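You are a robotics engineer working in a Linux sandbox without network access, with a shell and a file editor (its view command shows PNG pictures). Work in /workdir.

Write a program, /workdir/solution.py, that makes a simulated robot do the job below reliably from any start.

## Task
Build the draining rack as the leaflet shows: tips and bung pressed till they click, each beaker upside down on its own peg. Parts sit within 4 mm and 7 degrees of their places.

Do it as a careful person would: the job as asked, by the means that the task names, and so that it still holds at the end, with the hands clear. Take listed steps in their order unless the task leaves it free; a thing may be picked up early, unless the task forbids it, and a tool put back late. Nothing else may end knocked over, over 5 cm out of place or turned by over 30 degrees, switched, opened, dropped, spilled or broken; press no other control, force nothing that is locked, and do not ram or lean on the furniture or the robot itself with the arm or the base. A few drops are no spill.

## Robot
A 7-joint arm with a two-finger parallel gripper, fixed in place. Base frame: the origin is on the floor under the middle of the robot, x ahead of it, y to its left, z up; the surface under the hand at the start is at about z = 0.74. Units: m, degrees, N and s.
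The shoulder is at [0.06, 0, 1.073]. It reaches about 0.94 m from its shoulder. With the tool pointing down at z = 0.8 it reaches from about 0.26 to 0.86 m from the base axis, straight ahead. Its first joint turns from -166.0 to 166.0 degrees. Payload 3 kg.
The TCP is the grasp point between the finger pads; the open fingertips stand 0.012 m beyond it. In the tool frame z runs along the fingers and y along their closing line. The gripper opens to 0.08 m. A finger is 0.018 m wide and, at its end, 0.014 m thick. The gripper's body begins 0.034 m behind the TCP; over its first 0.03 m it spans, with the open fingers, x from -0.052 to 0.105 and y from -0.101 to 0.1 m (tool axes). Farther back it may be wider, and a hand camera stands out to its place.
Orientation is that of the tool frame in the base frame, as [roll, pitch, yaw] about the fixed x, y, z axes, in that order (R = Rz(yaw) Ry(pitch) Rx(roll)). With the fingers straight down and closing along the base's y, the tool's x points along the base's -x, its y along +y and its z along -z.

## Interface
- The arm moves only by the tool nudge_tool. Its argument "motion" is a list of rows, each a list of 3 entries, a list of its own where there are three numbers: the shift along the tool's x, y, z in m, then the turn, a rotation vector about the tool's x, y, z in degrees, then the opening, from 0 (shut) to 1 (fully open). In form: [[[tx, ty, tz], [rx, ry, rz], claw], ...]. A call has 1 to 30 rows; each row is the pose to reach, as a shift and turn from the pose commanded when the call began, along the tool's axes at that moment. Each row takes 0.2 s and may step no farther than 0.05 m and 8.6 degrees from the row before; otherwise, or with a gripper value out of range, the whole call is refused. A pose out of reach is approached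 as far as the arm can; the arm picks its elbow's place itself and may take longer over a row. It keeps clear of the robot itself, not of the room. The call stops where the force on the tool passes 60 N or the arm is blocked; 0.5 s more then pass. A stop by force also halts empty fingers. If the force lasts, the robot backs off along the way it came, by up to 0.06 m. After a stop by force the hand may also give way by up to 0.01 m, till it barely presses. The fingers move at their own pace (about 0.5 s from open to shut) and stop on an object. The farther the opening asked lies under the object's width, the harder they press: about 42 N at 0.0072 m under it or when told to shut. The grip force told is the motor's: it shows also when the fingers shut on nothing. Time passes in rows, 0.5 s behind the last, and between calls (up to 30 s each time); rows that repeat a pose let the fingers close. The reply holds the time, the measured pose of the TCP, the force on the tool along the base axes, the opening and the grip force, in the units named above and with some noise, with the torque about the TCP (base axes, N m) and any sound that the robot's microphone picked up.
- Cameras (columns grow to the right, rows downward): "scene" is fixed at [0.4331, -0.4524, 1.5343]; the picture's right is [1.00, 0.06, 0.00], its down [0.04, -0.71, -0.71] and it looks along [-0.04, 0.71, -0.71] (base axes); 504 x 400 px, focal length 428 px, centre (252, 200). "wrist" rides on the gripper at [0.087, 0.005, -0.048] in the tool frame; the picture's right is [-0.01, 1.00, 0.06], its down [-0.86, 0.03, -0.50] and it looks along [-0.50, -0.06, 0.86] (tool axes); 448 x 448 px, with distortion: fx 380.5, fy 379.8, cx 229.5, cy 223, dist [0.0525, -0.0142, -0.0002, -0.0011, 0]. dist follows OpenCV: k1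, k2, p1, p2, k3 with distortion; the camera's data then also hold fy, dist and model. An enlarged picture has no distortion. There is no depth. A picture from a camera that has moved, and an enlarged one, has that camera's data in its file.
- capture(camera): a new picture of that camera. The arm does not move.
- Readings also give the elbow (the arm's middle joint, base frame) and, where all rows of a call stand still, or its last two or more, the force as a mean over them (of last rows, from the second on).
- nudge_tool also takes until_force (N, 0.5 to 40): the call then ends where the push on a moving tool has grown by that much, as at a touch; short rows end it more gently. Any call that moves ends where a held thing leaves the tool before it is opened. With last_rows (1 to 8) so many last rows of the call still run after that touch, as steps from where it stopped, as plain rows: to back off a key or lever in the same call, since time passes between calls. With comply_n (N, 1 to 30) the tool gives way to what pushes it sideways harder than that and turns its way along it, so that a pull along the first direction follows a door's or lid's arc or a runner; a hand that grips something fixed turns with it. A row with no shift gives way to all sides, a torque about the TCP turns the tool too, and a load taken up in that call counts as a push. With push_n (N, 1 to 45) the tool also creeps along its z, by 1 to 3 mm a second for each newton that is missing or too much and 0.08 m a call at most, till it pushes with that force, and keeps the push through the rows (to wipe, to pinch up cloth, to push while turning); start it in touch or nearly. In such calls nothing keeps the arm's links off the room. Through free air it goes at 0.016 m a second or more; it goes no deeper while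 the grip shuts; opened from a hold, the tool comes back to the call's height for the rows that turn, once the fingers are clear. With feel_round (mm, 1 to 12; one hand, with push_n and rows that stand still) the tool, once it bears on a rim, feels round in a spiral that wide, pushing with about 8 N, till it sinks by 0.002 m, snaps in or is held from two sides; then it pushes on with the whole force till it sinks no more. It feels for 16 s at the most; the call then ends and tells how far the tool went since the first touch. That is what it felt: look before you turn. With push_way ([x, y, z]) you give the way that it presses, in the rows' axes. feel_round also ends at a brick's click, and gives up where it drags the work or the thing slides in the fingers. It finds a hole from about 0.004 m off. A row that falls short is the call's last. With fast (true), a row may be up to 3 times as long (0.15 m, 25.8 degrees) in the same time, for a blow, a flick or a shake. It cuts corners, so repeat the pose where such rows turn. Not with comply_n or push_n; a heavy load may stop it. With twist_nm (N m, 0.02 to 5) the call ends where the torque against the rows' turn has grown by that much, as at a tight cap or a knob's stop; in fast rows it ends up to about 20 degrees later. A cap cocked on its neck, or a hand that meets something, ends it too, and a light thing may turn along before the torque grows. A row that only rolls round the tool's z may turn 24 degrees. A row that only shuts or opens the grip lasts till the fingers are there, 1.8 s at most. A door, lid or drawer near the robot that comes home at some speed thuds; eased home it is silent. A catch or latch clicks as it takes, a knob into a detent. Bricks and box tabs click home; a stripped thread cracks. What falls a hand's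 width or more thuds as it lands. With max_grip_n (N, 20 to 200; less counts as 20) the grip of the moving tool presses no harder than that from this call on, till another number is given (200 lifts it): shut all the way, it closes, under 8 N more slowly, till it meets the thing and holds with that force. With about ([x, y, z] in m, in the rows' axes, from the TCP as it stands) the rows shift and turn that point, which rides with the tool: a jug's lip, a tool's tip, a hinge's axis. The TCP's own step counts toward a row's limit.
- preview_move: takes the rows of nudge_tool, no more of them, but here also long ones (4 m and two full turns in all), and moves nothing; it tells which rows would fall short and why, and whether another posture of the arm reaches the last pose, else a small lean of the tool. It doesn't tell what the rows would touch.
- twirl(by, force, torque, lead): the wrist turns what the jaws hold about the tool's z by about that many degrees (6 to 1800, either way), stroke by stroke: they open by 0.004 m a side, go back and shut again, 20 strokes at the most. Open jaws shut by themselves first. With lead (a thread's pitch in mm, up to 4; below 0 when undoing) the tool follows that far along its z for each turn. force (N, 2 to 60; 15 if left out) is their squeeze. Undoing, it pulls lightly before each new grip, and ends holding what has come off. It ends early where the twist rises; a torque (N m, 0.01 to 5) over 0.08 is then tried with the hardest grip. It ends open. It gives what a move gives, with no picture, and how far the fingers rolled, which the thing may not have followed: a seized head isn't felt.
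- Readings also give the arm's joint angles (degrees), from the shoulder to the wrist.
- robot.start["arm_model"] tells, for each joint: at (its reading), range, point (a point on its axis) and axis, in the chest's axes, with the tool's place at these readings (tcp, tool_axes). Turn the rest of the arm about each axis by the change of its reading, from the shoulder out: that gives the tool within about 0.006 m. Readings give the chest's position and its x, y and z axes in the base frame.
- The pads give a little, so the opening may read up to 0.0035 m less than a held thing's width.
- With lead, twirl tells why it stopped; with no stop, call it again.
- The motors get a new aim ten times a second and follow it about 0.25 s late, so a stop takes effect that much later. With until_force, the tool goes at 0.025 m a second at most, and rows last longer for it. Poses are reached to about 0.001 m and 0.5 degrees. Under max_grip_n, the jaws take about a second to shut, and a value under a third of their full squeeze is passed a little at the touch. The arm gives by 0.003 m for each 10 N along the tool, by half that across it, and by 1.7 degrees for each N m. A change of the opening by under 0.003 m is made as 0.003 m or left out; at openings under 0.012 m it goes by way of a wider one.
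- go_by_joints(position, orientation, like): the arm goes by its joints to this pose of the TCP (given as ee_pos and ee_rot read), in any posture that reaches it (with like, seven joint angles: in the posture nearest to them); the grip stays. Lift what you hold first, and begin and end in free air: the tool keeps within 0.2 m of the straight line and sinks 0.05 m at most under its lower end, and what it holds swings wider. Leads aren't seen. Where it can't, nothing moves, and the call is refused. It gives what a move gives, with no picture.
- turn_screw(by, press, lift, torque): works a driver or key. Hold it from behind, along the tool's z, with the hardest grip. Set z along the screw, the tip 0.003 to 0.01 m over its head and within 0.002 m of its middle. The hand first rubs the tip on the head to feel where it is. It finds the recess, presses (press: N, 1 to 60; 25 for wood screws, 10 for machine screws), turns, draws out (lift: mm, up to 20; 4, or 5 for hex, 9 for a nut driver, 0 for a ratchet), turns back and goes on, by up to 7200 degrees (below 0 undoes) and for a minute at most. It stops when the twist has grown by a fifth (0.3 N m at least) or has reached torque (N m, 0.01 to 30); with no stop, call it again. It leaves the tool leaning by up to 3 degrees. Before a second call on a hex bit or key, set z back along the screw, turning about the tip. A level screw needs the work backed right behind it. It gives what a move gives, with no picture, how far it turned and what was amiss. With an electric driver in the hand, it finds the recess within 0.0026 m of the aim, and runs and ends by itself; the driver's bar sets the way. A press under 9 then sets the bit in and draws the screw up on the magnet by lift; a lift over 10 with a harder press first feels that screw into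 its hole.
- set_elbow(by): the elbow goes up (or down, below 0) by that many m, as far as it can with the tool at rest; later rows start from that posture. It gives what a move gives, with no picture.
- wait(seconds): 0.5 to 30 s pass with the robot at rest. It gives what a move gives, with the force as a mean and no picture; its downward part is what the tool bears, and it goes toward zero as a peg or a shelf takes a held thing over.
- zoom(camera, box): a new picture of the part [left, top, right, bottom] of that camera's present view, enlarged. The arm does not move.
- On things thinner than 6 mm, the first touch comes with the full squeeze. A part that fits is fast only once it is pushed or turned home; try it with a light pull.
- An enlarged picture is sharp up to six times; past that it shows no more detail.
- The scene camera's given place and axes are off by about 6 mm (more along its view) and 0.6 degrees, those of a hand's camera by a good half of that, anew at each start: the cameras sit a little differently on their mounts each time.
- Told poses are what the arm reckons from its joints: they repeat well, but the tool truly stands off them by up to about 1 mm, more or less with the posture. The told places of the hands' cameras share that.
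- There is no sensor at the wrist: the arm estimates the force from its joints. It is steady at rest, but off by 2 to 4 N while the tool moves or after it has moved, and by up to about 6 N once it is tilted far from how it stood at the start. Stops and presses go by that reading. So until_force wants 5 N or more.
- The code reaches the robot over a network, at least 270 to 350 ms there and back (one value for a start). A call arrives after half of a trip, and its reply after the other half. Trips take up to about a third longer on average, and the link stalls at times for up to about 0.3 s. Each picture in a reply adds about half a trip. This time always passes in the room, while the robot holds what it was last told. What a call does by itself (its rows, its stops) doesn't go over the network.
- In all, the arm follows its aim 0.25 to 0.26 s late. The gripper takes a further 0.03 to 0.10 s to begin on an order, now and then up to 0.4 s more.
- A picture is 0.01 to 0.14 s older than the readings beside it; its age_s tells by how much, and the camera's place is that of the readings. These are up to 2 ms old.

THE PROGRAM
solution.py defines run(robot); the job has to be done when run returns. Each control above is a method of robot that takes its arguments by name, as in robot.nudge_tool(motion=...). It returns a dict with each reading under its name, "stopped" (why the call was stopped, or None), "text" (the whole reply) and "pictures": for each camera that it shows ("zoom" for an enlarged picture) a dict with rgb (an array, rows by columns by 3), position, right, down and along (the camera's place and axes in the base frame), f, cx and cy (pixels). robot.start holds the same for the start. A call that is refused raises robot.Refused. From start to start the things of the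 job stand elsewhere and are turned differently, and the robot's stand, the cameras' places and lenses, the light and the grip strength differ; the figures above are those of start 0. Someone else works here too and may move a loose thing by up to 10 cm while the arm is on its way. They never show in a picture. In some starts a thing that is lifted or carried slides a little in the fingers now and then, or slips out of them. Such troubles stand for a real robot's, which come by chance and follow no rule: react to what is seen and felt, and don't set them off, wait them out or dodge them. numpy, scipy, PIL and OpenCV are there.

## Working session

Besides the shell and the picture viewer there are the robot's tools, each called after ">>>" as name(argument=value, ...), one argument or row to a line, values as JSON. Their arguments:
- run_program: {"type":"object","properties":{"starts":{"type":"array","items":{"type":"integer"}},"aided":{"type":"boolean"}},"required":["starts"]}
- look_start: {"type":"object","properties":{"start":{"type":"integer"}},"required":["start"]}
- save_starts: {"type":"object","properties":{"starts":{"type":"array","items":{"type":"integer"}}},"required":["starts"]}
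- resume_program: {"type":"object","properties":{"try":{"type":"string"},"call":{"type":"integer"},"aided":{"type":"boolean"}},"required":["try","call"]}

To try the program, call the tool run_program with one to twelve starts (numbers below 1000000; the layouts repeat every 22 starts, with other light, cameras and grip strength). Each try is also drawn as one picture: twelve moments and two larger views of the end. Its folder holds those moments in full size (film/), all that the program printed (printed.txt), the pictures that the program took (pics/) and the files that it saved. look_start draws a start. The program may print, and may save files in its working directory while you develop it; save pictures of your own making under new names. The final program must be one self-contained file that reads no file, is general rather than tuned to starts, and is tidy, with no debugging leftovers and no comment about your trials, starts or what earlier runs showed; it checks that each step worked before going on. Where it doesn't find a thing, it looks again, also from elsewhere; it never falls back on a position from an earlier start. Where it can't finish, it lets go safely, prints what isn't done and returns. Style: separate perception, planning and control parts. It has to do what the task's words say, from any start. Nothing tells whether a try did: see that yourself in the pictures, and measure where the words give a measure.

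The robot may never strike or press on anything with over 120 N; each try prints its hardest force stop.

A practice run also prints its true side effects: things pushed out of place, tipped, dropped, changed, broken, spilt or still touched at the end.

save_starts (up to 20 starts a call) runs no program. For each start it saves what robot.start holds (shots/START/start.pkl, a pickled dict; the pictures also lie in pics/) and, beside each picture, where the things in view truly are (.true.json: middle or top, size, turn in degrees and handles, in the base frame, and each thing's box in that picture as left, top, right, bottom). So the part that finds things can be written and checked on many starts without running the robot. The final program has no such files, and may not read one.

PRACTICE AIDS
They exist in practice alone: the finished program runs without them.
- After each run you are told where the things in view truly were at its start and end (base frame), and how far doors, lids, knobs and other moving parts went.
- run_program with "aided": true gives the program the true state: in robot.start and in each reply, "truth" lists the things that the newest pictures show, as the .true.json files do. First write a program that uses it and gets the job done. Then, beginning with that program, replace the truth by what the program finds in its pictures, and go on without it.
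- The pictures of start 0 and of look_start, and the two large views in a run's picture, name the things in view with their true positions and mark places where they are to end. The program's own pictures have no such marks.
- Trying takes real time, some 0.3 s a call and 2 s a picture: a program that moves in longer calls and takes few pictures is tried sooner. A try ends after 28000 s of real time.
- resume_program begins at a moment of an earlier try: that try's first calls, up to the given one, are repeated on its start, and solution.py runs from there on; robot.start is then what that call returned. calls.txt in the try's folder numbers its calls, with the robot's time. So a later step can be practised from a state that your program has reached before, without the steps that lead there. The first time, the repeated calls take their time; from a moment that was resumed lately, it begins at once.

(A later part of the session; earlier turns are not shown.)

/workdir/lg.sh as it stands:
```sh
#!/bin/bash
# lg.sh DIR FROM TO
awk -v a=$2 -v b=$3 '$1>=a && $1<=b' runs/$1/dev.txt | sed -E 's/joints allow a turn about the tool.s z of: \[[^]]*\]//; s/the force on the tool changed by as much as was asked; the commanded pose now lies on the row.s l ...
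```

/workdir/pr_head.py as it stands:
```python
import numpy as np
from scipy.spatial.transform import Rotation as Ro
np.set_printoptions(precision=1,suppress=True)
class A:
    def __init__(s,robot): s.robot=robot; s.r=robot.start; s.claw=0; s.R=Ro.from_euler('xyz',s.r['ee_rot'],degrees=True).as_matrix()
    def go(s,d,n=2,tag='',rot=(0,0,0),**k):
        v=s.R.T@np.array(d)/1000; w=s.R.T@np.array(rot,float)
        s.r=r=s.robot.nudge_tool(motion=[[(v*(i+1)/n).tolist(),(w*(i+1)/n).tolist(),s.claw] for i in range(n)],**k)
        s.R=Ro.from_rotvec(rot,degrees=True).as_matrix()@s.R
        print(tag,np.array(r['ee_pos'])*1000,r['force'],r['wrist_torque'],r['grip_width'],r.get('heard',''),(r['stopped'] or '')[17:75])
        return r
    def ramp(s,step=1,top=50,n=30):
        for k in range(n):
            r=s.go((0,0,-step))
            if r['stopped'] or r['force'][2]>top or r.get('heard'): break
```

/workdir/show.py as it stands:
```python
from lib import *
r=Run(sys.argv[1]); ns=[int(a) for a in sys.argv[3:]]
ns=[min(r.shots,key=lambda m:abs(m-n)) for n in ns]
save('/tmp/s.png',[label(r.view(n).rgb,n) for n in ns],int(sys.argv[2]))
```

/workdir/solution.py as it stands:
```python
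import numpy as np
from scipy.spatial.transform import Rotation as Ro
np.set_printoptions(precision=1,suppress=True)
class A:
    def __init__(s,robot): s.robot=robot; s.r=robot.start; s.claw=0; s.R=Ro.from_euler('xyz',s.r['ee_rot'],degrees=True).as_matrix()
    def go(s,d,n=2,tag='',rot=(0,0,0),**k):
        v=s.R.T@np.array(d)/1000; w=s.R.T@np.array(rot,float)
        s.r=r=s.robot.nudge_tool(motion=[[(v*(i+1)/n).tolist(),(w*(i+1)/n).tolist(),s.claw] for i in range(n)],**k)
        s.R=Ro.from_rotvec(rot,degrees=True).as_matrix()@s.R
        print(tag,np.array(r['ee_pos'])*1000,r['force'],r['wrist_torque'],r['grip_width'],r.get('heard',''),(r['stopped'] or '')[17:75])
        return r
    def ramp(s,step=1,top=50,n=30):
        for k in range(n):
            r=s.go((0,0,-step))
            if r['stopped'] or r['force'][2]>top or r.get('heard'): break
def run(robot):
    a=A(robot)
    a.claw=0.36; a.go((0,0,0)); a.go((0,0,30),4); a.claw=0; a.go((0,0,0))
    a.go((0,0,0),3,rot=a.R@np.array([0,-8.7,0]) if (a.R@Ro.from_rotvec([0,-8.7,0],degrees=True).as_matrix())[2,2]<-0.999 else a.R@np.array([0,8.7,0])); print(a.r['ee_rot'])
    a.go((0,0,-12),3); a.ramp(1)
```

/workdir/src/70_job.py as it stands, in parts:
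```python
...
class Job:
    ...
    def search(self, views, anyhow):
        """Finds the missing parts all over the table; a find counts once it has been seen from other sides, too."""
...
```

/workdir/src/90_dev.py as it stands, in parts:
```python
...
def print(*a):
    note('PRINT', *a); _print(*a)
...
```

>>> resume_program(
  try="014_start29",
  call=87,
)

```text
start 29: the program ran to its end; ended at 254 s after 24 calls; force stops 0; side effects: rack bung is still touched; picture: runs/016_start29/film.png
truly, at the start (base frame, m): rack base middle [0.464, 0.18, 0.764], turned -92.0 degrees; plate hoop middle [0.517, -0.041, 0.797], turned -83.0 degrees; plate hoop middle [0.522, -0.089, 0.797], turned -83.0 degrees; plate hoop middle [0.528, -0.136, 0.797], turned -83.0 degrees; cup peg middle [0.598, -0.043, 0.801], turned -83.0 degrees; yellow beaker middle [0.548, 0.549, 0.786], turned 117.0 degrees; cup peg middle [0.605, -0.1, 0.801], turned -83.0 degrees; red beaker middle [0.456, 0.616, 0.786], turned 74.0 degrees; cup peg middle [0.601, -0.132, 0.8], turned -99.0 degrees; green beaker middle [0.582, 0.465, 0.786], turned 10.0 degrees; cup peg middle [0.621, -0.195, 0.8], turned 2.0 degrees; blue beaker middle [0.657, 0.583, 0.782], turned -147.0 degrees; chopstick pot middle [0.283, 0.588, 0.787], turned -147.0 degrees; pot insert middle [0.565, -0.209, 0.802], turned -68.0 degrees; sponge dish middle [0.43, -0.117, 0.764], turned 170.0 degrees; dish grate middle [0.429, -0.224, 0.77], turned -70.0 degrees
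truly, at the end (base frame, m): rack base middle [0.464, 0.18, 0.764], turned -92.0 degrees; cup peg middle [0.598, -0.043, 0.801], turned -83.0 degrees; yellow beaker middle [0.548, 0.549, 0.786], turned 117.0 degrees; cup peg middle [0.605, -0.1, 0.801], turned -83.0 degrees; red beaker middle [0.456, 0.616, 0.786], turned 74.0 degrees; cup peg middle [0.601, -0.132, 0.8], turned -99.0 degrees; green beaker middle [0.582, 0.465, 0.786], turned 10.0 degrees; cup peg middle [0.621, -0.195, 0.8], turned 2.0 degrees; blue beaker middle [0.657, 0.583, 0.782], turned -147.0 degrees; chopstick pot middle [0.283, 0.588, 0.787], turned -147.0 degrees; sponge dish middle [0.42, 0.108, 0.776], turned -92.0 degrees; peg tip middle [0.38, 0.626, 0.76], turned 17.0 degrees; peg tip middle [0.411, 0.546, 0.76], turned 113.0 degrees; peg tip middle [0.469, 0.562, 0.76], turned 143.0 degrees; peg tip middle [0.429, 0.486, 0.76], turned -117.0 degrees; drain bung middle [0.418, 0.045, 0.777], turned -38.0 degrees
 [417.4  45.5 788.8] [0.9, -0.2, 0.0] [-0.09, 0.01, -0.15] 0.0286  
 [417.   45.3 818.9] [0.4, 0.6, -1.4] [-0.13, 0.06, -0.28] 0.0286  
 [417.2  45.3 818.6] [0.1, 1.4, -1.1] [-0.21, 0.04, -0.23] 0.0  
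 [417.5  45.2 818.3] [-0.7, 0.0, 0.7] [-0.18, 0.06, -0.02] 0.0  
[-180.0, -0.1, -102.1]
 [417.8  45.3 806.6] [-1.4, -1.0, 0.5] [-0.04, -0.16, 0.0] 0.0  
 [417.7  45.3 805.7] [-1.6, -0.4, -0.8] [-0.11, -0.19, -0.05] 0.0  
 [417.6  45.5 804.7] [0.1, -0.2, 0.8] [-0.16, 0.0, -0.03] 0.0  
 [417.9  45.3 804. ] [0.4, -0.1, 0.5] [-0.12, 0.02, -0.01] 0.0  
 [417.5  45.3 802.9] [0.2, -2.0, 0.8] [0.15, 0.04, -0.01] 0.0  
 [417.8  45.3 801.9] [-1.4, 0.0, -0.7] [-0.03, -0.1, -0.05] 0.0  
 [418.   45.4 801.9] [-2.0, 0.1, 2.7] [-0.06, -0.07, -0.04] 0.0  
 [418.   45.3 801.8] [-3.2, 0.0, 6.3] [-0.06, -0.05, -0.04] 0.0  
 [418.1  45.3 801.8] [-4.0, -0.1, 9.9] [-0.07, -0.01, -0.05] 0.0  
 [418.1  45.3 801.8] [-4.9, -0.1, 12.9] [-0.08, 0.01, -0.05] 0.0  
 [418.1  45.3 801.7] [-5.7, -0.2, 16.4] [-0.08, 0.04, -0.04] 0.0  
 [418.1  45.2 801.7] [-6.4, -0.3, 19.4] [-0.08, 0.05, -0.05] 0.0  
 [418.1  45.2 801.7] [-7.5, -0.5, 23.0] [-0.09, 0.07, -0.05] 0.0  
 [418.2  45.2 801.6] [-8.1, -0.8, 26.0] [-0.09, 0.09, -0.05] 0.0  
 [418.2  45.2 801.6] [-8.7, -0.7, 29.1] [-0.1, 0.11, -0.05] 0.0  
 [418.2  45.2 801.6] [-9.5, -1.1, 32.6] [-0.11, 0.13, -0.05] 0.0  
 [418.2  45.2 801.5] [-10.2, -1.2, 35.8] [-0.1, 0.14, -0.05] 0.0  
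 [418.3  45.2 801.5] [-10.7, -1.3, 38.8] [-0.11, 0.17, -0.06] 0.0  
 [418.2  45.1 801.4] [-9.6, -0.8, 41.7] [-0.1, 0.15, -0.06] 0.0  
 [417.9  45.1 800.6] [-13.8, -2.4, 45.4] [-0.27, 0.12, -0.06] 0.0 snap
```

```bash
cd /workdir && cat pr_head.py > solution.py; cat >> solution.py <<'E'
def run(robot):
    a=A(robot)
    for k in range(24):
        f=np.array(a.r['force'])
        r=a.go((0.15*f[0],0.15*f[1],-1))
        if r['stopped'] or r['force'][2]>52 or r.get('heard'): break
E
```

```text
(no output)
```

>>> resume_program(
  try="014_start29",
  call=87,
)

```text
start 29: the program ran to its end; ended at 250 s after 22 calls; force stops 0; side effects: rack base is still touched; rack bung is still touched; picture: runs/017_start29/film.png
truly, at the start (base frame, m): rack base middle [0.464, 0.18, 0.764], turned -92.0 degrees; plate hoop middle [0.517, -0.041, 0.797], turned -83.0 degrees; plate hoop middle [0.522, -0.089, 0.797], turned -83.0 degrees; plate hoop middle [0.528, -0.136, 0.797], turned -83.0 degrees; cup peg middle [0.598, -0.043, 0.801], turned -83.0 degrees; yellow beaker middle [0.548, 0.549, 0.786], turned 117.0 degrees; cup peg middle [0.605, -0.1, 0.801], turned -83.0 degrees; red beaker middle [0.456, 0.616, 0.786], turned 74.0 degrees; cup peg middle [0.601, -0.132, 0.8], turned -99.0 degrees; green beaker middle [0.582, 0.465, 0.786], turned 10.0 degrees; cup peg middle [0.621, -0.195, 0.8], turned 2.0 degrees; blue beaker middle [0.657, 0.583, 0.782], turned -147.0 degrees; chopstick pot middle [0.283, 0.588, 0.787], turned -147.0 degrees; pot insert middle [0.565, -0.209, 0.802], turned -68.0 degrees; sponge dish middle [0.43, -0.117, 0.764], turned 170.0 degrees; dish grate middle [0.429, -0.224, 0.77], turned -70.0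 degrees
truly, at the end (base frame, m): rack base middle [0.464, 0.18, 0.764], turned -92.0 degrees; cup peg middle [0.598, -0.043, 0.801], turned -83.0 degrees; yellow beaker middle [0.548, 0.549, 0.786], turned 117.0 degrees; cup peg middle [0.605, -0.1, 0.801], turned -83.0 degrees; red beaker middle [0.456, 0.616, 0.786], turned 74.0 degrees; cup peg middle [0.601, -0.132, 0.8], turned -99.0 degrees; green beaker middle [0.582, 0.465, 0.786], turned 10.0 degrees; cup peg middle [0.621, -0.195, 0.8], turned 2.0 degrees; blue beaker middle [0.657, 0.583, 0.782], turned -147.0 degrees; chopstick pot middle [0.283, 0.588, 0.787], turned -147.0 degrees; sponge dish middle [0.42, 0.108, 0.776], turned -92.0 degrees; peg tip middle [0.38, 0.626, 0.76], turned 17.0 degrees; peg tip middle [0.411, 0.546, 0.76], turned 113.0 degrees; peg tip middle [0.469, 0.562, 0.76], turned 143.0 degrees; peg tip middle [0.429, 0.486, 0.76], turned -117.0 degrees; drain bung middle [0.417, 0.045, 0.778], turned -42.0 degrees
 [417.5  45.5 788.6] [0.9, -0.8, 2.0] [-0.05, 0.07, -0.15] 0.0186  
 [417.6  45.4 788.5] [-0.5, -1.5, 5.8] [-0.03, 0.1, -0.15] 0.0186  
 [417.6  45.4 788.5] [-1.7, -1.7, 8.8] [-0.03, 0.12, -0.15] 0.0186  
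 [417.6  45.4 788.4] [-1.8, -1.9, 11.5] [-0.03, 0.11, -0.16] 0.0186  
 [417.6  45.3 788.4] [-0.8, -0.9, 14.5] [-0.03, 0.08, -0.15] 0.0186  
 [417.7  45.2 788.4] [-3.0, 0.9, 17.2] [0.01, 0.1, -0.15] 0.0186  
 [417.6  45.2 788.2] [-2.7, -1.6, 20.0] [-0.05, 0.11, -0.15] 0.0186  
 [417.6  45.2 788.2] [-0.5, -0.5, 19.5] [-0.03, 0.08, -0.16] 0.0186  
 [417.6  45.2 788.1] [-1.2, -0.9, 22.5] [-0.04, 0.1, -0.16] 0.0186  
 [417.6  45.1 788.1] [-2.0, -1.1, 25.4] [-0.05, 0.11, -0.15] 0.0186  
 [417.6  45.1 787.9] [-2.8, -1.6, 28.3] [-0.06, 0.13, -0.16] 0.0186  
 [417.6  45.1 787.8] [-1.4, -0.8, 30.9] [-0.05, 0.1, -0.15] 0.0186  
 [417.6  45.1 787.7] [-2.0, -1.1, 33.7] [-0.06, 0.11, -0.15] 0.0186  
 [417.5  45.1 787.6] [-0.9, -0.2, 35.8] [-0.09, 0.0, -0.15] 0.0186  
 [417.7  45.3 787.3] [-1.6, -0.1, 36.8] [-0.07, 0.03, -0.15] 0.0186  
 [417.4  45.3 785.9] [-0.1, -1.2, 37.1] [0.06, 0.29, -0.09] 0.0186  
 [417.1  45.4 785.6] [-2.5, 0.3, 40.1] [-0.12, -0.04, -0.18] 0.0192  
 [417.1  45.4 785.5] [-3.7, -0.3, 44.1] [-0.13, -0.07, -0.18] 0.0192  
 [417.1  45.4 785.5] [-3.3, -0.5, 43.3] [-0.13, -0.08, -0.18] 0.0192  
 [417.   45.4 785.5] [-2.3, 0.4, 45.7] [-0.13, -0.11, -0.22] 0.0192  
 [417.   45.4 785.5] [-3.1, -0.4, 48.8] [-0.14, -0.13, -0.22] 0.0192  
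 [417.   45.5 785.4] [-2.1, -4.3, 52.3] [-0.19, -0.18, -0.21] 0.0192
```

```bash
cd /workdir && for s in 33 25 26; do grep -m2 -A7 " touch " runs/014_start$s/dev.txt | tail -8 | cut -c1-130; done;  grep -A7 " touch " runs/014_start26/dev.txt | tail -8 | cut -c1-130; grep "TAKE bung" runs/014_start{33,25}/dev.txt
```

```text
 86 touch [0.8 0.7 5.8] [ 0.2 -0.   0.2]
 87   > nudge 3  t215 [436.6 549.  781.5] F [-1.8 -3.4 13.1] w18.3 g54 j3 29
 88   > nudge 3  t216 [436.6 548.9 781.5] F [-5.8 -6.9 25.3] w18.3 g55 j3 29
 89   > nudge 3  t218 [436.6 548.9 781. ] F [-6.6 -9.9 31.7] w18.3 g54 j3 29
 90   > nudge 3  t219 [436.  548.1 774.9] F [-5.4 -6.5 27.9] w18.3 g54 j3 28 heard: snap
 91   > nudge 3  t221 [435.9 548.1 774.9] F [0.8 2.9 2.3] w18.3 g54 j3 28
 91 pressed [-0.1 -0.2 -1.6] [ 0.4 -0.1  0.2] True
 92   > nudge 2  t222 [435.2 548.  773.9] F [-0.6  0.4  0.5] w28.5 g0 j3 28
 86 touch [ 0.7 -0.8  6.4] [-0.1  0.2 -0.2]
 87   > nudge 3  t217 [ 474.8 -162.4  790.3] F [-4.2  1.4 14.3] w18.7 g27 j3 17
 88   > nudge 3  t219 [ 474.7 -162.3  789.7] F [-5.8  4.1 28.6] w18.7 g28 j3 17
 89   > nudge 3  t220 [ 475.2 -162.6  784.4] F [-5.3  2.7 27.1] w18.7 g28 j3 16 heard: snap
 90   > nudge 2  t221 [ 475.2 -162.6  784.4] F [-1.6  1.4  4.4] w18.7 g28 j3 16
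 90 pressed [ 1.  -0.8 -1.1] [-0.1 -0.3 -0.2] True
 91   > nudge 2  t223 [ 475.  -162.5  783.6] F [-0.8  1.3  1.3] w28.6 g0 j3 16
 92   > nudge 6  t225 [ 474.8 -162.2  834.9] F [-0.8 -0.3 -1. ] w28.6 g0 j3 23
 85 touch [ 0.1 -0.3  0.5] [ 0.3  0.3 -0.2]
 86   > nudge 3  t222 [498.5 -26.6 792.4] F [-3.3 -0.5 16. ] w20.5 g21 j3 -6
 87   > nudge 3  t224 [498.7 -27.  791.3] F [-7.2 -0.7 29.3] w20.7 g21 j3 -6
 88   > nudge 3  t225 [498.3 -26.8 788.4] F [-3.8 -2.6 29.8] w20.7 g21 j3 -6
 89   > nudge 3  t227 [498.4 -26.5 787.5] F [-6.5 -3.  38. ] w20.7 g21 j3 -6
 90   > nudge 3  t228 [498.4 -26.5 787.9] F [-0.4 -2.4  1. ] w20.7 g21 j3 -6
 90 pressed [ 0.3 -0.3 -4.4] [ 0.2  0.4 -0.3] False
 91   > nudge 2  t230 [499.1 -25.9 787.6] F [0.4 0.6 0.7] w30.7 g0 j3 -6
406 touch [0.7 0.2 6.8] [ 0.2 -0.  -0. ]
407   > nudge 3  t814 [586.2  85.2 878.7] F [-0.3 -0.8 10.7] w19.8 g21 j3 -18
408   > nudge 3  t815 [587.1  85.3 877. ] F [-1.2 -1.9 21. ] w19.8 g21 j3 -18
409   > nudge 3  t817 [587.   84.7 874.8] F [-1.5 -1.3 21.8] w20.0 g21 j3 -18
410   > nudge 3  t818 [585.5  85.1 870.7] F [-1.  -0.5 22. ] w19.9 g22 j3 -18
411   > nudge 3  t820 [586.6  85.3 870.4] F [-2.1 -0.8 31. ] w19.8 g21 j3 -18
412   > nudge 3  t821 [585.9  85.6 866.3] F [-2.8  0.  32.6] w19.8 g21 j3 -18 heard: snap
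413   > nudge 3  t822 [586.1  85.3 866.5] F [-1.2  0.8  3.4] w19.8 g21 j3 -18
runs/014_start33/dev.txt: 72 TAKE bung [104.1 595.8 753. ] Seat tilt 1>0 cost 4.2 pitch 10 w 20 real 534
runs/014_start25/dev.txt: 72 TAKE bung [723.6 266.7 762.9] Seat tilt 1>0 cost 3.2 pitch 0 w 20 real 499
```

```bash
cd /workdir && ./lg.sh 014_start33 83 86 | cut -c1-150; cat pr_head.py > solution.py; cat >> solution.py <<'E'
def run(robot):
    a=A(robot)
    a.go((0,0,-5))
    for k in range(30):
        f=np.array(a.r['force'])
        r=a.go((0.15*f[0],0.15*f[1],-1))
        if r['stopped'] or r['force'][2]>52 or r.get('heard'): break
E
```

```text
 83 > nudge 15 t209 [436.3 548.1 797.7] F [-1.6 -0.2 1. ] w18.3 g54 j3 29
 84 hand bung w 18.3 | [0. -0. 0.] [0. 0. -0.] q 0.78 | [0. -0. 0.] [0. 0. -0.] q 0.78 | [0.2 -0. -0.1] [0. 0.2 -0. ] q 0.78
 84 rack [-0. 0. 0.3] [0. 0. -0.1] q 0.75 s 0.22
 85 > nudge 2 t211 [436.3 547.9 790.7] F [-1. 0.5 1.1] w18.3 g54 j3 29
 86 > nudge 7 {'until_force': 7} t213 [436.8 549. 782.3] F [-1.1 -0.4 4.3] w18.3 g54 j3 29 stopped in row 6: TOUCH
 86 touch [0.8 0.7 5.8] [0.2 -0. 0.2]
```

>>> resume_program(
  try="014_start33",
  call=85,
)

```text
start 33: the program ran to its end; ended at 246 s after 27 calls; force stops 0; side effects: rack bung is still touched; picture: runs/018_start33/film.png
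truly, at the start (base frame, m): rack base middle [0.323, 0.466, 0.753], turned 53.0 degrees; plate hoop middle [0.582, 0.41, 0.785], turned -34.0 degrees; plate hoop middle [0.621, 0.384, 0.785], turned -34.0 degrees; plate hoop middle [0.66, 0.358, 0.785], turned -34.0 degrees; cup peg middle [0.614, 0.463, 0.788], turned 120.0 degrees; yellow beaker middle [0.11, 0.67, 0.774], turned 54.0 degrees; cup peg middle [0.67, 0.454, 0.788], turned 114.0 degrees; green beaker middle [0.135, 0.756, 0.774], turned -124.0 degrees; cup peg middle [0.728, 0.407, 0.789], turned -34.0 degrees; blue beaker middle [0.197, 0.736, 0.774], turned 106.0 degrees; cup peg middle [0.775, 0.376, 0.789], turned -34.0 degrees; red beaker middle [0.064, 0.789, 0.774], turned 158.0 degrees; chopstick pot middle [0.016, 0.709, 0.779], turned -76.0 degrees; pot insert middle [0.725, 0.331, 0.79], turned 159.0 degrees; sponge dish middle [0.552, 0.315, 0.753], turned -106.0 degrees; dish grate middle [0.648, 0.248, 0.759], turned -169.0 degrees
truly, at the end (base frame, m): rack base middle [0.323, 0.466, 0.753], turned 53.0 degrees; plate hoop middle [0.582, 0.41, 0.785], turned -34.0 degrees; plate hoop middle [0.621, 0.384, 0.785], turned -34.0 degrees; plate hoop middle [0.66, 0.358, 0.785], turned -34.0 degrees; cup peg middle [0.614, 0.463, 0.788], turned 120.0 degrees; yellow beaker middle [0.11, 0.67, 0.774], turned 54.0 degrees; cup peg middle [0.67, 0.454, 0.788], turned 114.0 degrees; green beaker middle [0.135, 0.756, 0.774], turned -124.0 degrees; cup peg middle [0.728, 0.407, 0.789], turned -34.0 degrees; blue beaker middle [0.197, 0.736, 0.774], turned 106.0 degrees; cup peg middle [0.775, 0.376, 0.789], turned -34.0 degrees; red beaker middle [0.064, 0.789, 0.774], turned 158.0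 degrees; chopstick pot middle [0.016, 0.709, 0.779], turned -76.0 degrees; pot insert middle [0.725, 0.331, 0.79], turned 159.0 degrees; sponge dish middle [0.401, 0.5, 0.764], turned -127.0 degrees; dish grate middle [0.648, 0.248, 0.759], turned -169.0 degrees
 [436.2 548.1 785.9] [-1.7, -0.5, 1.0] [0.23, -0.04, 0.07] 0.0183  
 [436.3 547.8 784.9] [-1.8, -1.3, 0.6] [0.31, 0.08, 0.04] 0.0183  
 [436.4 547.5 783.9] [-1.6, -0.9, 0.5] [0.16, 0.03, 0.01] 0.0183  
 [435.5 547.5 783.1] [-1.7, 0.5, 1.2] [0.08, -0.06, -0.18] 0.0183  
 [435.5 547.6 782.8] [-1.8, 0.3, 2.7] [0.09, -0.05, -0.17] 0.0183  
 [435.4 548.4 782.3] [-0.6, -1.3, 5.0] [0.19, -0.02, -0.09] 0.0183  
 [435.2 548.4 782.3] [0.8, -0.2, 5.7] [0.18, 0.05, -0.06] 0.0183  
 [435.1 548.4 782.1] [0.5, -0.8, 7.5] [0.19, 0.06, -0.08] 0.0183  
 [435.6 548.4 781.6] [0.1, 0.4, 9.8] [0.18, 0.14, -0.03] 0.0183  
 [435.6 548.4 781.4] [-0.2, -0.2, 11.2] [0.17, 0.13, -0.03] 0.0183  
 [435.7 548.4 781.2] [-0.6, -0.7, 13.1] [0.12, 0.13, -0.04] 0.0183  
 [435.7 548.4 781.2] [-0.7, -0.9, 13.2] [0.16, 0.14, -0.02] 0.0183  
 [435.6 548.5 781.1] [-1.1, -1.6, 15.2] [0.13, 0.17, -0.03] 0.0183  
 [435.6 548.5 781.1] [-0.2, -1.6, 16.9] [0.14, 0.14, -0.03] 0.0183  
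 [435.6 548.2 780.8] [-1.1, -2.9, 18.8] [0.1, 0.14, -0.04] 0.0183  
 [435.6 548.1 780.7] [-1.9, -3.6, 21.3] [0.13, 0.14, -0.06] 0.0183  
 [435.7 547.8 779.7] [-3.2, -3.1, 20.9] [0.07, 0.14, -0.11] 0.0183  
 [435.6 547.7 779.7] [-1.7, -2.1, 22.2] [0.1, 0.12, -0.08] 0.0183  
 [435.6 547.7 779.5] [-2.1, -2.8, 23.9] [0.06, 0.11, -0.09] 0.0183  
 [435.6 547.6 779.4] [-0.5, 0.0, 24.8] [0.12, 0.08, -0.05] 0.0183  
 [435.6 547.6 779.2] [-1.0, -0.6, 26.4] [0.11, 0.11, -0.07] 0.0183  
 [435.6 547.4 779.1] [-1.0, -0.6, 26.6] [0.11, 0.11, -0.05] 0.0183  
 [435.6 547.4 778.9] [-1.6, -1.5, 28.6] [0.12, 0.1, -0.08] 0.0183  
 [435.6 547.5 778.7] [-2.1, -2.4, 30.6] [0.07, 0.11, -0.05] 0.0183  
 [435.5 547.4 778.6] [-0.6, -1.6, 32.4] [0.09, 0.08, -0.05] 0.0183  
 [435.5 547.6 778.3] [-1.2, -2.5, 34.2] [0.11, 0.07, -0.08] 0.0183  
 [435.9 547.6 775. ] [0.1, 1.7, 29.0] [0.12, -0.01, -0.06] 0.0183 snap
```

```bash
cd /workdir && cat pr_head.py > solution.py; cat >> solution.py <<'E'
def run(robot):
    a=A(robot)
    a.go((0,0,-5)); a.go((0,0,-6),4); a.go((0,0,-5),4); a.go((0,0,6),2)
    a.claw=0.36; a.go((0,0,0)); a.go((0,0,30),4); a.claw=0; a.go((0,0,0))
    a.go((0,0,0),3,rot=np.degrees(np.cross(a.R[:,2],[0,0,-1]))*0.8); a.go((0,0,0),3,rot=np.degrees(np.cross(a.R[:,2],[0,0,-1]))); print(a.r['ee_rot'])
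    a.go((0,0,-14),3); a.ramp(3)
E
```

```text
(no output)
```

>>> resume_program(
  try="014_start33",
  call=85,
)

```text
start 33: the program ran to its end; ended at 238 s after 18 calls; force stops 0; side effects: rack bung is still touched; picture: runs/019_start33/film.png
truly, at the start (base frame, m): rack base middle [0.323, 0.466, 0.753], turned 53.0 degrees; plate hoop middle [0.582, 0.41, 0.785], turned -34.0 degrees; plate hoop middle [0.621, 0.384, 0.785], turned -34.0 degrees; plate hoop middle [0.66, 0.358, 0.785], turned -34.0 degrees; cup peg middle [0.614, 0.463, 0.788], turned 120.0 degrees; yellow beaker middle [0.11, 0.67, 0.774], turned 54.0 degrees; cup peg middle [0.67, 0.454, 0.788], turned 114.0 degrees; green beaker middle [0.135, 0.756, 0.774], turned -124.0 degrees; cup peg middle [0.728, 0.407, 0.789], turned -34.0 degrees; blue beaker middle [0.197, 0.736, 0.774], turned 106.0 degrees; cup peg middle [0.775, 0.376, 0.789], turned -34.0 degrees; red beaker middle [0.064, 0.789, 0.774], turned 158.0 degrees; chopstick pot middle [0.016, 0.709, 0.779], turned -76.0 degrees; pot insert middle [0.725, 0.331, 0.79], turned 159.0 degrees; sponge dish middle [0.552, 0.315, 0.753], turned -106.0 degrees; dish grate middle [0.648, 0.248, 0.759], turned -169.0 degrees
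truly, at the end (base frame, m): rack base middle [0.323, 0.466, 0.753], turned 53.0 degrees; plate hoop middle [0.582, 0.41, 0.785], turned -34.0 degrees; plate hoop middle [0.621, 0.384, 0.785], turned -34.0 degrees; plate hoop middle [0.66, 0.358, 0.785], turned -34.0 degrees; cup peg middle [0.614, 0.463, 0.788], turned 120.0 degrees; yellow beaker middle [0.11, 0.67, 0.774], turned 54.0 degrees; cup peg middle [0.67, 0.454, 0.788], turned 114.0 degrees; green beaker middle [0.135, 0.756, 0.774], turned -124.0 degrees; cup peg middle [0.728, 0.407, 0.789], turned -34.0 degrees; blue beaker middle [0.197, 0.736, 0.774], turned 106.0 degrees; cup peg middle [0.775, 0.376, 0.789], turned -34.0 degrees; red beaker middle [0.064, 0.789, 0.774], turned 158.0 degrees; chopstick pot middle [0.016, 0.709, 0.779], turned -76.0 degrees; pot insert middle [0.725, 0.331, 0.79], turned 159.0 degrees; sponge dish middle [0.401, 0.5, 0.764], turned -127.0 degrees; dish grate middle [0.648, 0.248, 0.759], turned -169.0 degrees
 [436.2 548.1 785.9] [-1.7, -0.5, 1.0] [0.23, -0.04, 0.07] 0.0183  
 [436.6 548.8 782. ] [-1.1, -1.4, 5.6] [0.22, -0.18, -0.03] 0.0183  
 [436.8 549.  781.7] [-2.4, -4.1, 14.7] [0.06, -0.14, -0.01] 0.0183  
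 [436.4 548.9 782.1] [0.7, 0.2, 3.5] [0.17, -0.03, 0.05] 0.0183  
 [436.5 548.9 780.7] [-0.9, -0.1, 1.0] [0.11, -0.18, -0.01] 0.0293  
 [435.6 548.6 810.6] [-0.8, 0.0, 0.9] [0.13, 0.05, -0.05] 0.0293  
 [435.7 548.6 810.4] [-0.8, 0.0, 1.0] [0.14, 0.07, -0.05] 0.0  
 [436.5 548.5 810.5] [-1.0, -1.8, 1.1] [0.35, -0.04, -0.25] 0.0  
 [436.3 547.8 810.2] [-2.4, 0.0, 1.5] [0.09, -0.12, -0.23] 0.0  
[179.9, 0.3, 42.8]
 [436.4 548.1 796.8] [-2.0, 0.4, 1.3] [0.09, -0.16, -0.04] 0.0  
 [436.5 549.  795.5] [-1.3, 0.5, 4.4] [0.11, 0.05, -0.09] 0.0  
 [436.7 549.2 794.7] [-1.2, 0.7, 8.1] [0.14, -0.05, -0.08] 0.0  
 [436.5 549.3 794.4] [-3.0, -0.8, 13.1] [0.1, -0.13, -0.09] 0.0  
 [436.3 549.4 794.2] [-4.8, -3.8, 19.9] [0.01, -0.08, -0.11] 0.0  
 [436.2 549.5 794.1] [-6.3, -6.4, 26.2] [-0.05, -0.05, -0.11] 0.0  
 [436.2 549.5 794.1] [-7.9, -8.6, 32.0] [-0.11, -0.02, -0.11] 0.0  
 [435.8 549.5 792.7] [-7.3, -6.1, 24.9] [0.0, 0.11, -0.03] 0.0  
 [435.7 549.5 788.6] [-3.6, -3.0, 9.5] [0.1, -0.08, 0.04] 0.0 snap
```

```bash
cd /workdir && cat > presses.py <<'E'
import sys,re,glob
kinds=sys.argv[1].split(',')
for d in sys.argv[2:]:
    kind=None; cur=None
    for l in open(d+'/dev.txt'):
        if ' TAKE ' in l: kind=l.split()[2]
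        if ' touch ' in l and kind in kinds:
            t=[float(x) for x in re.findall(r'-?\d+\.\d*',l)[:3]]; cur=['%s %s %s touch %.1f/%.1f'%(d[-7:],l.split()[0],kind,(t[0]**2+t[1]**2)**.5,t[2])]; z0=z-t[2]; big=t[2]>2.5
        m=re.search(r'> nudge.*? t\d+ \[(.*?)\] F \[(.*?)\]',l)
        if m:
            z=float(m[1].split()[2]); f=float(m[2].split()[2])
            if cur is not None:
                if ' g0 ' in l or z-z0>25:
                    if big: print(*cur)
                    cur=None
                else: cur.append(('FEEL' if 'feel' in l else '')+'(%.1f %.0fN)'%(z-z0,f)+('snap' if 'snap' in l else ''))
E
python3 presses.py peg,hoop,pot,dish,grate,insert,beaker runs/014* | cut -c1-210
```

```text
start23 151 hoop touch 0.5/9.4 (9.3 11N) (6.6 16N) (0.3 16N) (-0.6 24N) (-0.6 25N) (-0.6 1N)
start23 177 hoop touch 1.2/8.9 (8.3 12N) (5.6 17N) (0.8 16N) (-0.9 28N) (-1.1 1N)
start23 201 hoop touch 0.4/9.8 (9.6 14N) (6.8 17N) (1.2 15N) (-0.3 27N) (-0.2 0N)
start23 226 pot touch 0.8/13.9 FEEL(13.8 7N) (24.6 -0N)
start23 233 pot touch 0.2/14.0 FEEL(13.4 11N) (24.7 -1N)
start23 240 pot touch 0.5/14.2 FEEL(13.8 8N)
start23 247 pot touch 0.2/17.4 FEEL(17.5 10N)
start24 254 peg touch 0.7/11.1 (11.1 8N) (9.9 15N) (7.9 22N) (6.7 28N) (5.0 30N) (1.0 30N) (-0.6 34N) (-0.6 -3N)
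start24 282 peg touch 0.9/11.4 (11.4 9N) (9.7 19N) (8.0 27N) (6.0 30N) (2.3 31N) (0.1 34N) (0.1 -3N)
start24 332 peg touch 0.7/11.7 (11.3 12N) (9.6 20N) (8.1 25N) (6.3 29N) (2.8 30N) (0.0 35N) (0.0 -2N)
start24 360 peg touch 0.6/11.7 (11.5 11N) (9.4 20N) (7.8 25N) (5.1 31N) (1.7 29N) (0.0 36N) (0.0 -5N)
start25 177 hoop touch 0.3/4.4 (1.7 6N) (0.2 16N) (0.1 25N) (0.4 -2N)
start25 241 peg touch 0.5/5.2 (5.4 7N) (0.7 10N) (-0.6 21N) (-0.7 25N) (-0.6 -4N)
start25 266 peg touch 0.6/4.8 (4.8 8N) (-0.2 10N) (-1.1 23N) (-1.1 24N) (-1.2 28N) (-1.2 -4N)
start25 293 peg touch 0.4/4.0 (3.9 6N) (-0.7 12N) (-0.7 22N) (-0.8 26N) (-0.7 -4N)
start25 319 peg touch 0.6/5.8 (5.8 8N) (1.2 12N) (-0.6 20N) (-0.6 26N) (-0.6 -5N)
start26 144 hoop touch 0.1/9.4 (8.6 10N) (3.7 10N) (0.3 18N) (0.1 24N) (0.3 -2N)
start26 169 hoop touch 0.7/9.2 (7.8 5N) (1.3 6N) (0.7 17N) (0.7 33N) (-4.5 27N) (-4.6 -5N)
start26 194 hoop touch 0.9/8.6 (8.6 9N) (3.0 10N) (-0.1 17N) (-0.1 24N) (-0.2 29N) (-0.1 -6N)
start26 283 peg touch 0.1/3.1 (3.2 4N) (0.0 10N) (-0.1 23N) (-0.9 25N) (-0.8 -5N)
start26 307 peg touch 0.5/4.8 (4.9 1N) (0.9 6N) (-0.3 15N) (-0.6 25N) (-0.5 -9N)
start27 196 hoop touch 0.6/8.5 (8.2 12N) (2.1 11N) (0.0 18N) (0.0 27N) (0.2 -1N)
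start29 251 peg touch 0.5/8.8 (8.8 6N) (6.2 14N) (-0.2 16N) (-0.3 24N) (-0.3 27N) (-0.3 -4N)
start29 277 peg touch 0.3/7.2 (7.1 8N) (2.3 11N) (-0.6 16N) (-0.6 26N) (-0.8 -5N)
start29 301 peg touch 0.5/8.4 (8.5 8N) (6.2 14N) (0.6 16N) (-0.5 28N) (-0.5 -6N)
start29 326 peg touch 0.8/7.9 (7.7 9N) (2.7 13N) (-0.9 18N) (-0.9 26N) (-0.9 -3N)
start30 273 peg touch 0.9/5.1 (4.9 7N) (-0.1 9N) (-0.5 18N) (-0.6 25N) (-0.5 -4N)
start30 321 peg touch 0.3/4.7 (4.4 6N) (0.9 10N) (-0.4 20N) (-0.4 25N) (-0.4 -3N)
start32 167 hoop touch 0.5/8.7 (7.3 4N) (1.3 5N) (0.2 17N) (0.1 25N) (0.3 -1N)
start32 192 hoop touch 0.0/8.0 (8.0 6N) (2.7 6N) (0.1 15N) (0.0 24N) (0.0 26N) (0.3 -4N)
start32 217 hoop touch 0.5/5.5 (2.8 3N) (-0.2 10N) (-0.2 22N) (-0.3 26N) (-0.1 -2N)
start32 281 peg touch 0.4/8.9 (8.9 5N) (7.1 15N) (1.3 14N) (0.2 22N) (0.1 25N) (0.2 -4N)
start32 308 peg touch 0.5/11.5 (10.3 10N) (6.7 15N) (1.8 13N) (-0.2 21N) (-0.2 25N) (-0.2 -0N)
start32 333 peg touch 0.5/7.4 (7.4 7N) (4.7 11N) (-0.2 15N) (-0.2 24N) (-0.2 -4N)
start32 358 peg touch 0.3/11.1 (11.0 11N) (7.5 14N) (3.6 17N) (-0.4 22N) (-0.4 25N) (-0.4 -0N)
start33 155 hoop touch 0.2/4.1 (2.8 5N) (-0.3 11N) (-0.4 23N) (-0.4 30N) (-0.4 -5N)
start33 180 hoop touch 0.2/7.7 (5.5 7N) (0.3 7N) (0.4 20N) (0.2 27N) (0.3 -5N)
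start33 245 peg touch 0.8/9.3 (8.2 10N) (4.5 13N) (-0.2 17N) (-0.2 26N) (-0.2 -3N)
start33 269 peg touch 0.5/7.6 (7.6 9N) (4.3 17N) (-0.8 16N) (-0.8 25N) (-0.8 -5N)
start33 293 peg touch 0.4/7.0 (7.0 8N) (5.1 15N) (-0.3 16N) (-1.3 23N) (-1.4 25N) (-1.3 -4N)
start33 318 peg touch 0.1/5.8 (5.8 4N) (4.2 12N) (-0.6 15N) (-0.6 23N) (-0.7 28N) (-0.6 -7N)
start35 178 hoop touch 0.3/8.8 (7.4 4N) (1.9 5N) (0.5 14N) (0.2 23N) (0.2 26N) (0.2 -2N)
start35 290 peg touch 0.1/4.7 (3.6 6N) (-0.6 10N) (-0.6 23N) (-0.6 27N) (-0.3 -3N)
```

```bash
cd /workdir && ./lg.sh 014_start23 212 285 | grep -v "> nudge [0-9]* t.*g0\|go_by" | cut -c1-215 | head -64; python3 show.py 014_start23 3 219 222 224 229 246 250
```

```text
215 update pot True 2 [-0.2 0. 1.2] [-0.3 0.5 -0.8] q 0.53 z 3.3 tilt 0.1
217 > nudge 7 {'until_force': 8} t461 [243.4 848.6 816.3] F [-3. 0.1 -0.3] w62.4 g0 j3 6
218 update pot True 3 [-0. 0.1 -0. ] [0.1 -0.1 -0.1] q 0.52 z 3.3 tilt 0.1
219 > nudge 2 {'max_grip_n': 25} t464 [243.4 848.5 816.5] F [-2.9 0.1 -0.3] w52.5 g23 j3 6
220 > nudge 5 t465 [243.5 848.7 846.1] F [-3. 0.3 -2.5] w52.5 g23 j3 6
221 hand pot w 52.5 | [0.7 -0.1 0.3] [0.1 0.5 0. ] q 0.76 | [0.9 -0.2 0.1] [0.1 0.5 0. ] q 0.77 | [-13.3 -0.3 -13.5] [0.2 -14. 0.1] q 0.91
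222 > nudge 30 t473 [434.1 472.6 952.9] F [-1.6 -0.6 0.7] w52.5 g23 j3 -9
223 > nudge 7 t475 [427.5 430.6 853.8] F [-1. -1. 2.] w52.5 g23 j3 -12
224 hand pot w 52.5 | [0.3 0.1 0.2] [0. 0.1 0.1] q 0.89 | [2.9 -0. -2.5] [0. 0.2 0. ] q 0.92 | [1.9 0. -1.5] [0. 0.2 0. ] q 0.90
224 rack [0.2 0.2 -0.4] [-0. -0. 0.1] q 0.54 s 0.24
225 > nudge 2 t477 [427.9 431.8 846.3] F [-1.7 0.3 1.1] w52.5 g24 j3 -12
226 > nudge 8 {'until_force': 7} t479 [427.8 430.8 839.8] F [-2.5 -0.1 1.9] w52.5 g22 j3 -13 stopped in row 4: TOUCH
226 touch [0.7 0.3 13.9] [-0.2 -0.1 -0. ]
227 > nudge 3 {'push_n': 10, 'feel_round': 3} t496 [429.4 430.5 839.7] F [1. 3. 7.3] w52.5 g23 j3 -11 went: [0.0009, -0.0002, -0.0002]
227 felt [2.3 -0. 13.8] [0.5 -0.3 3. ]
228 > nudge 4 t498 [426.7 428.8 850.5] F [-1.7 -0.6 -0.3] w52.5 g23 j3 -11
229 hand pot w 52.5 | [0. -0. -0.1] [0. -0. 0.1] q 0.89 | [2.4 -0.1 -2.6] [-0. 0.1 0. ] q 0.92 | [1.6 -0.1 -1.7] [-0. 0. 0.] q 0.90
230 > nudge 7 t501 [427.6 430.3 854.2] F [-2.2 0.3 1.5] w52.5 g23 j3 -12
231 hand pot w 52.5 | [0. -0.1 -0.1] [0. 0. 0.] q 0.90 | [2.3 -0.1 -2.4] [-0. 0.1 -0. ] q 0.93 | [1.5 -0. -1.5] [-0. 0.1 -0. ] q 0.91
231 rack [0.1 0.3 0.2] [-0. -0. -0.] q 0.56 s 0.24
232 > nudge 2 t503 [427.6 430.6 847.5] F [-1.8 -0.2 0.9] w52.5 g22 j3 -11
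233 > nudge 8 {'until_force': 7} t505 [427.4 430.9 839.9] F [-2.4 -1.3 2.6] w52.5 g24 j3 -11 stopped in row 5: TOUCH
233 touch [0.2 0.1 14. ] [-0.4 -0.2 0.3]
234 > nudge 3 {'push_n': 10, 'feel_round': 3} t523 [429.6 430.6 839.3] F [0.6 1.8 11.4] w52.5 g23 j3 -10 went: [0.0016, -0.0001, -0.0003]
234 felt [2.4 -0.2 13.4] [-0. -0.5 1.8]
235 > nudge 4 t524 [426.9 429.2 850.6] F [-0.6 -0.8 -0.8] w52.5 g24 j3 -10
236 hand pot w 52.5 | [-0. 0. -0.1] [-0. -0.1 0. ] q 0.88 | [2.3 -0.1 -2.6] [-0. 0. -0.] q 0.91 | [1.5 0. -1.8] [-0.1 -0. -0.1] q 0.89
237 > nudge 7 t527 [427.5 431.5 854.1] F [-2.2 -0.5 2. ] w52.5 g23 j3 -8
238 hand pot w 52.5 | [0.1 0. -0.1] [-0. 0. -0.] q 0.88 | [2.4 -0.1 -2.5] [-0.1 0.1 -0. ] q 0.91 | [1.5 0.1 -1.5] [-0.1 0.1 -0.1] q 0.89
238 rack [-0.1 -0.1 -0.1] [-0. -0. 0.] q 0.56 s 0.24
239 > nudge 2 t529 [426.9 431.4 847.2] F [-2.4 -0.9 1.5] w52.5 g22 j3 -10
240 > nudge 8 {'until_force': 7} t531 [427.1 431.2 839.9] F [-2.7 -0.4 2. ] w52.5 g23 j3 -9 stopped in row 5: TOUCH
240 touch [0.1 0.5 14.2] [0.2 -0.1 0.3]
241 > nudge 3 {'push_n': 10, 'feel_round': 3} t549 [428.8 431.3 839.5] F [-2. -1.4 8.2] w52.5 g23 j3 -8 went: [0.001, 0.0003, -0.0001]
241 felt [1.8 0.6 13.8] [0.2 0.2 1. ]
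242 > nudge 4 t550 [428.2 432. 852.5] F [-2. 0.4 -0.2] w52.5 g22 j3 -8
243 hand pot w 52.5 | [-0.1 0. -0.2] [-0. -0.1 -0. ] q 0.89 | [2.4 -0.1 -2.8] [-0. -0. -0.] q 0.93 | [1.5 0. -1.9] [-0. -0. -0.1] q 0.90
244 > nudge 7 t553 [426.9 430.6 850. ] F [-2.1 -0.2 1.5] w52.5 g23 j3 -6
245 hand pot w 52.5 | [0. 0. 0.] [-0. 0. -0.] q 0.92 | [0. 0. 0.] [-0. 0. -0.] q 0.92 | [0.3 0.7 0.3] [-0.2 0.3 -0.5] q 0.89
245 rack [-0. 0.1 0.2] [-0. -0. -0.1] q 0.55 s 0.23
246 > nudge 2 t555 [426.8 430.7 843.9] F [-1.6 0.9 1.2] w52.5 g23 j3 -6
247 > nudge 8 {'until_force': 7} t557 [427. 431.1 839.6] F [-1.1 -0.1 1.7] w52.5 g23 j3 -6 stopped in row 4: TOUCH
247 touch [0.2 0. 17.4] [0.3 0.1 0.1]
248 > nudge 3 {'push_n': 10, 'feel_round': 3} t574 [429. 432.3 839.7] F [-2.8 -4.4 10.4] w52.5 g23 j3 -5 went: [0.0012, 0.0015, 0.0003]
248 felt [2.2 1.2 17.5] [0.2 0.2 3.2]
249 > nudge 4 t576 [428.5 432.2 852. ] F [-2.4 0.2 0.4] w52.5 g23 j3 -5
250 hand pot w 52.5 | [0. 0.1 0. ] [-0. 0. -0.] q 0.93 | [0.1 0.1 -0.1] [-0. 0. -0.] q 0.93 | [0.4 0.6 0.2] [-0.2 0.3 -0.5] q 0.90
250 PRINT Setback at the pot: the pot doesn't go into its seat
251 > nudge 6 t579 [428.1 432.3 891.8] F [-2.8 -0.3 -0.5] w52.5 g23 j3 -4
252 hand pot w 52.5 | [0. 0. 0.] [-0. 0. -0.] q 0.92 | [-0.2 0. 0.2] [-0. 0. -0.] q 0.92 | [-1.4 0.1 1.4] [-0. -0. -0.] q 0.88
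253 > nudge 17 t584 [243.4 850.7 835. ] F [-2.6 0.7 -0.1] w52.5 g23 j3 4
254 hand pot w 52.5 | [-0.1 0. -0.1] [0. -0. 0.] q 0.88 | [-1.4 0.1 1.3] [0. -0.1 0. ] q 0.89 | [-6.5 0.2 -8.3] [0.1 -7.9 -0. ] q 0.88
255 > nudge 10 {'until_force': 6} t587 [243.2 851.1 819.9] F [-3.6 1. 1.7] w52.5 g23 j3 4 stopped in row 6: TOUCH
260 update pot True 2 [-2.1 1.4 -5.5] [-6. 0.4 0.9] q 0.36 z 5.3 tilt 6.1
260 unconfirmed pot [241.1 855.7 783.8] q 0.25 s 1.00
260 PRINT Setback at the pot: the pot is no longer where it was
261 SEARCH_NEAR [242. 855.6 783.5]
265 rack [0. 0. 0.1] [0. 0. 0.] q 0.00 s 0.00
265 found pot [237.7 861.8 780.6] score 0.46>0.43 tilt 9 flip 1.23
265 missing [] level 737.3 scale 0.962 [30.1 78.9 -124.1 140.1]
265 TAKE pot [237.7 861.8 780.6] Seat tilt 9>0 cost 5.8 pitch 30 w 53 real 1004
269 update pot True 2 [0.7 1.2 2.1] [1.7 -0.6 0.5] q 0.53 z 3.5 tilt 9.2
272 > nudge 8 {'until_force': 8} t625 [242.8 858.3 819. ] F [-3.4 0.4 -0.6] w62.7 g0 j3 6
273 update pot True 3 [0.1 0.2 0.2] [0.3 -0.1 0.9] q 0.55 z 3.6 tilt 9.3
```

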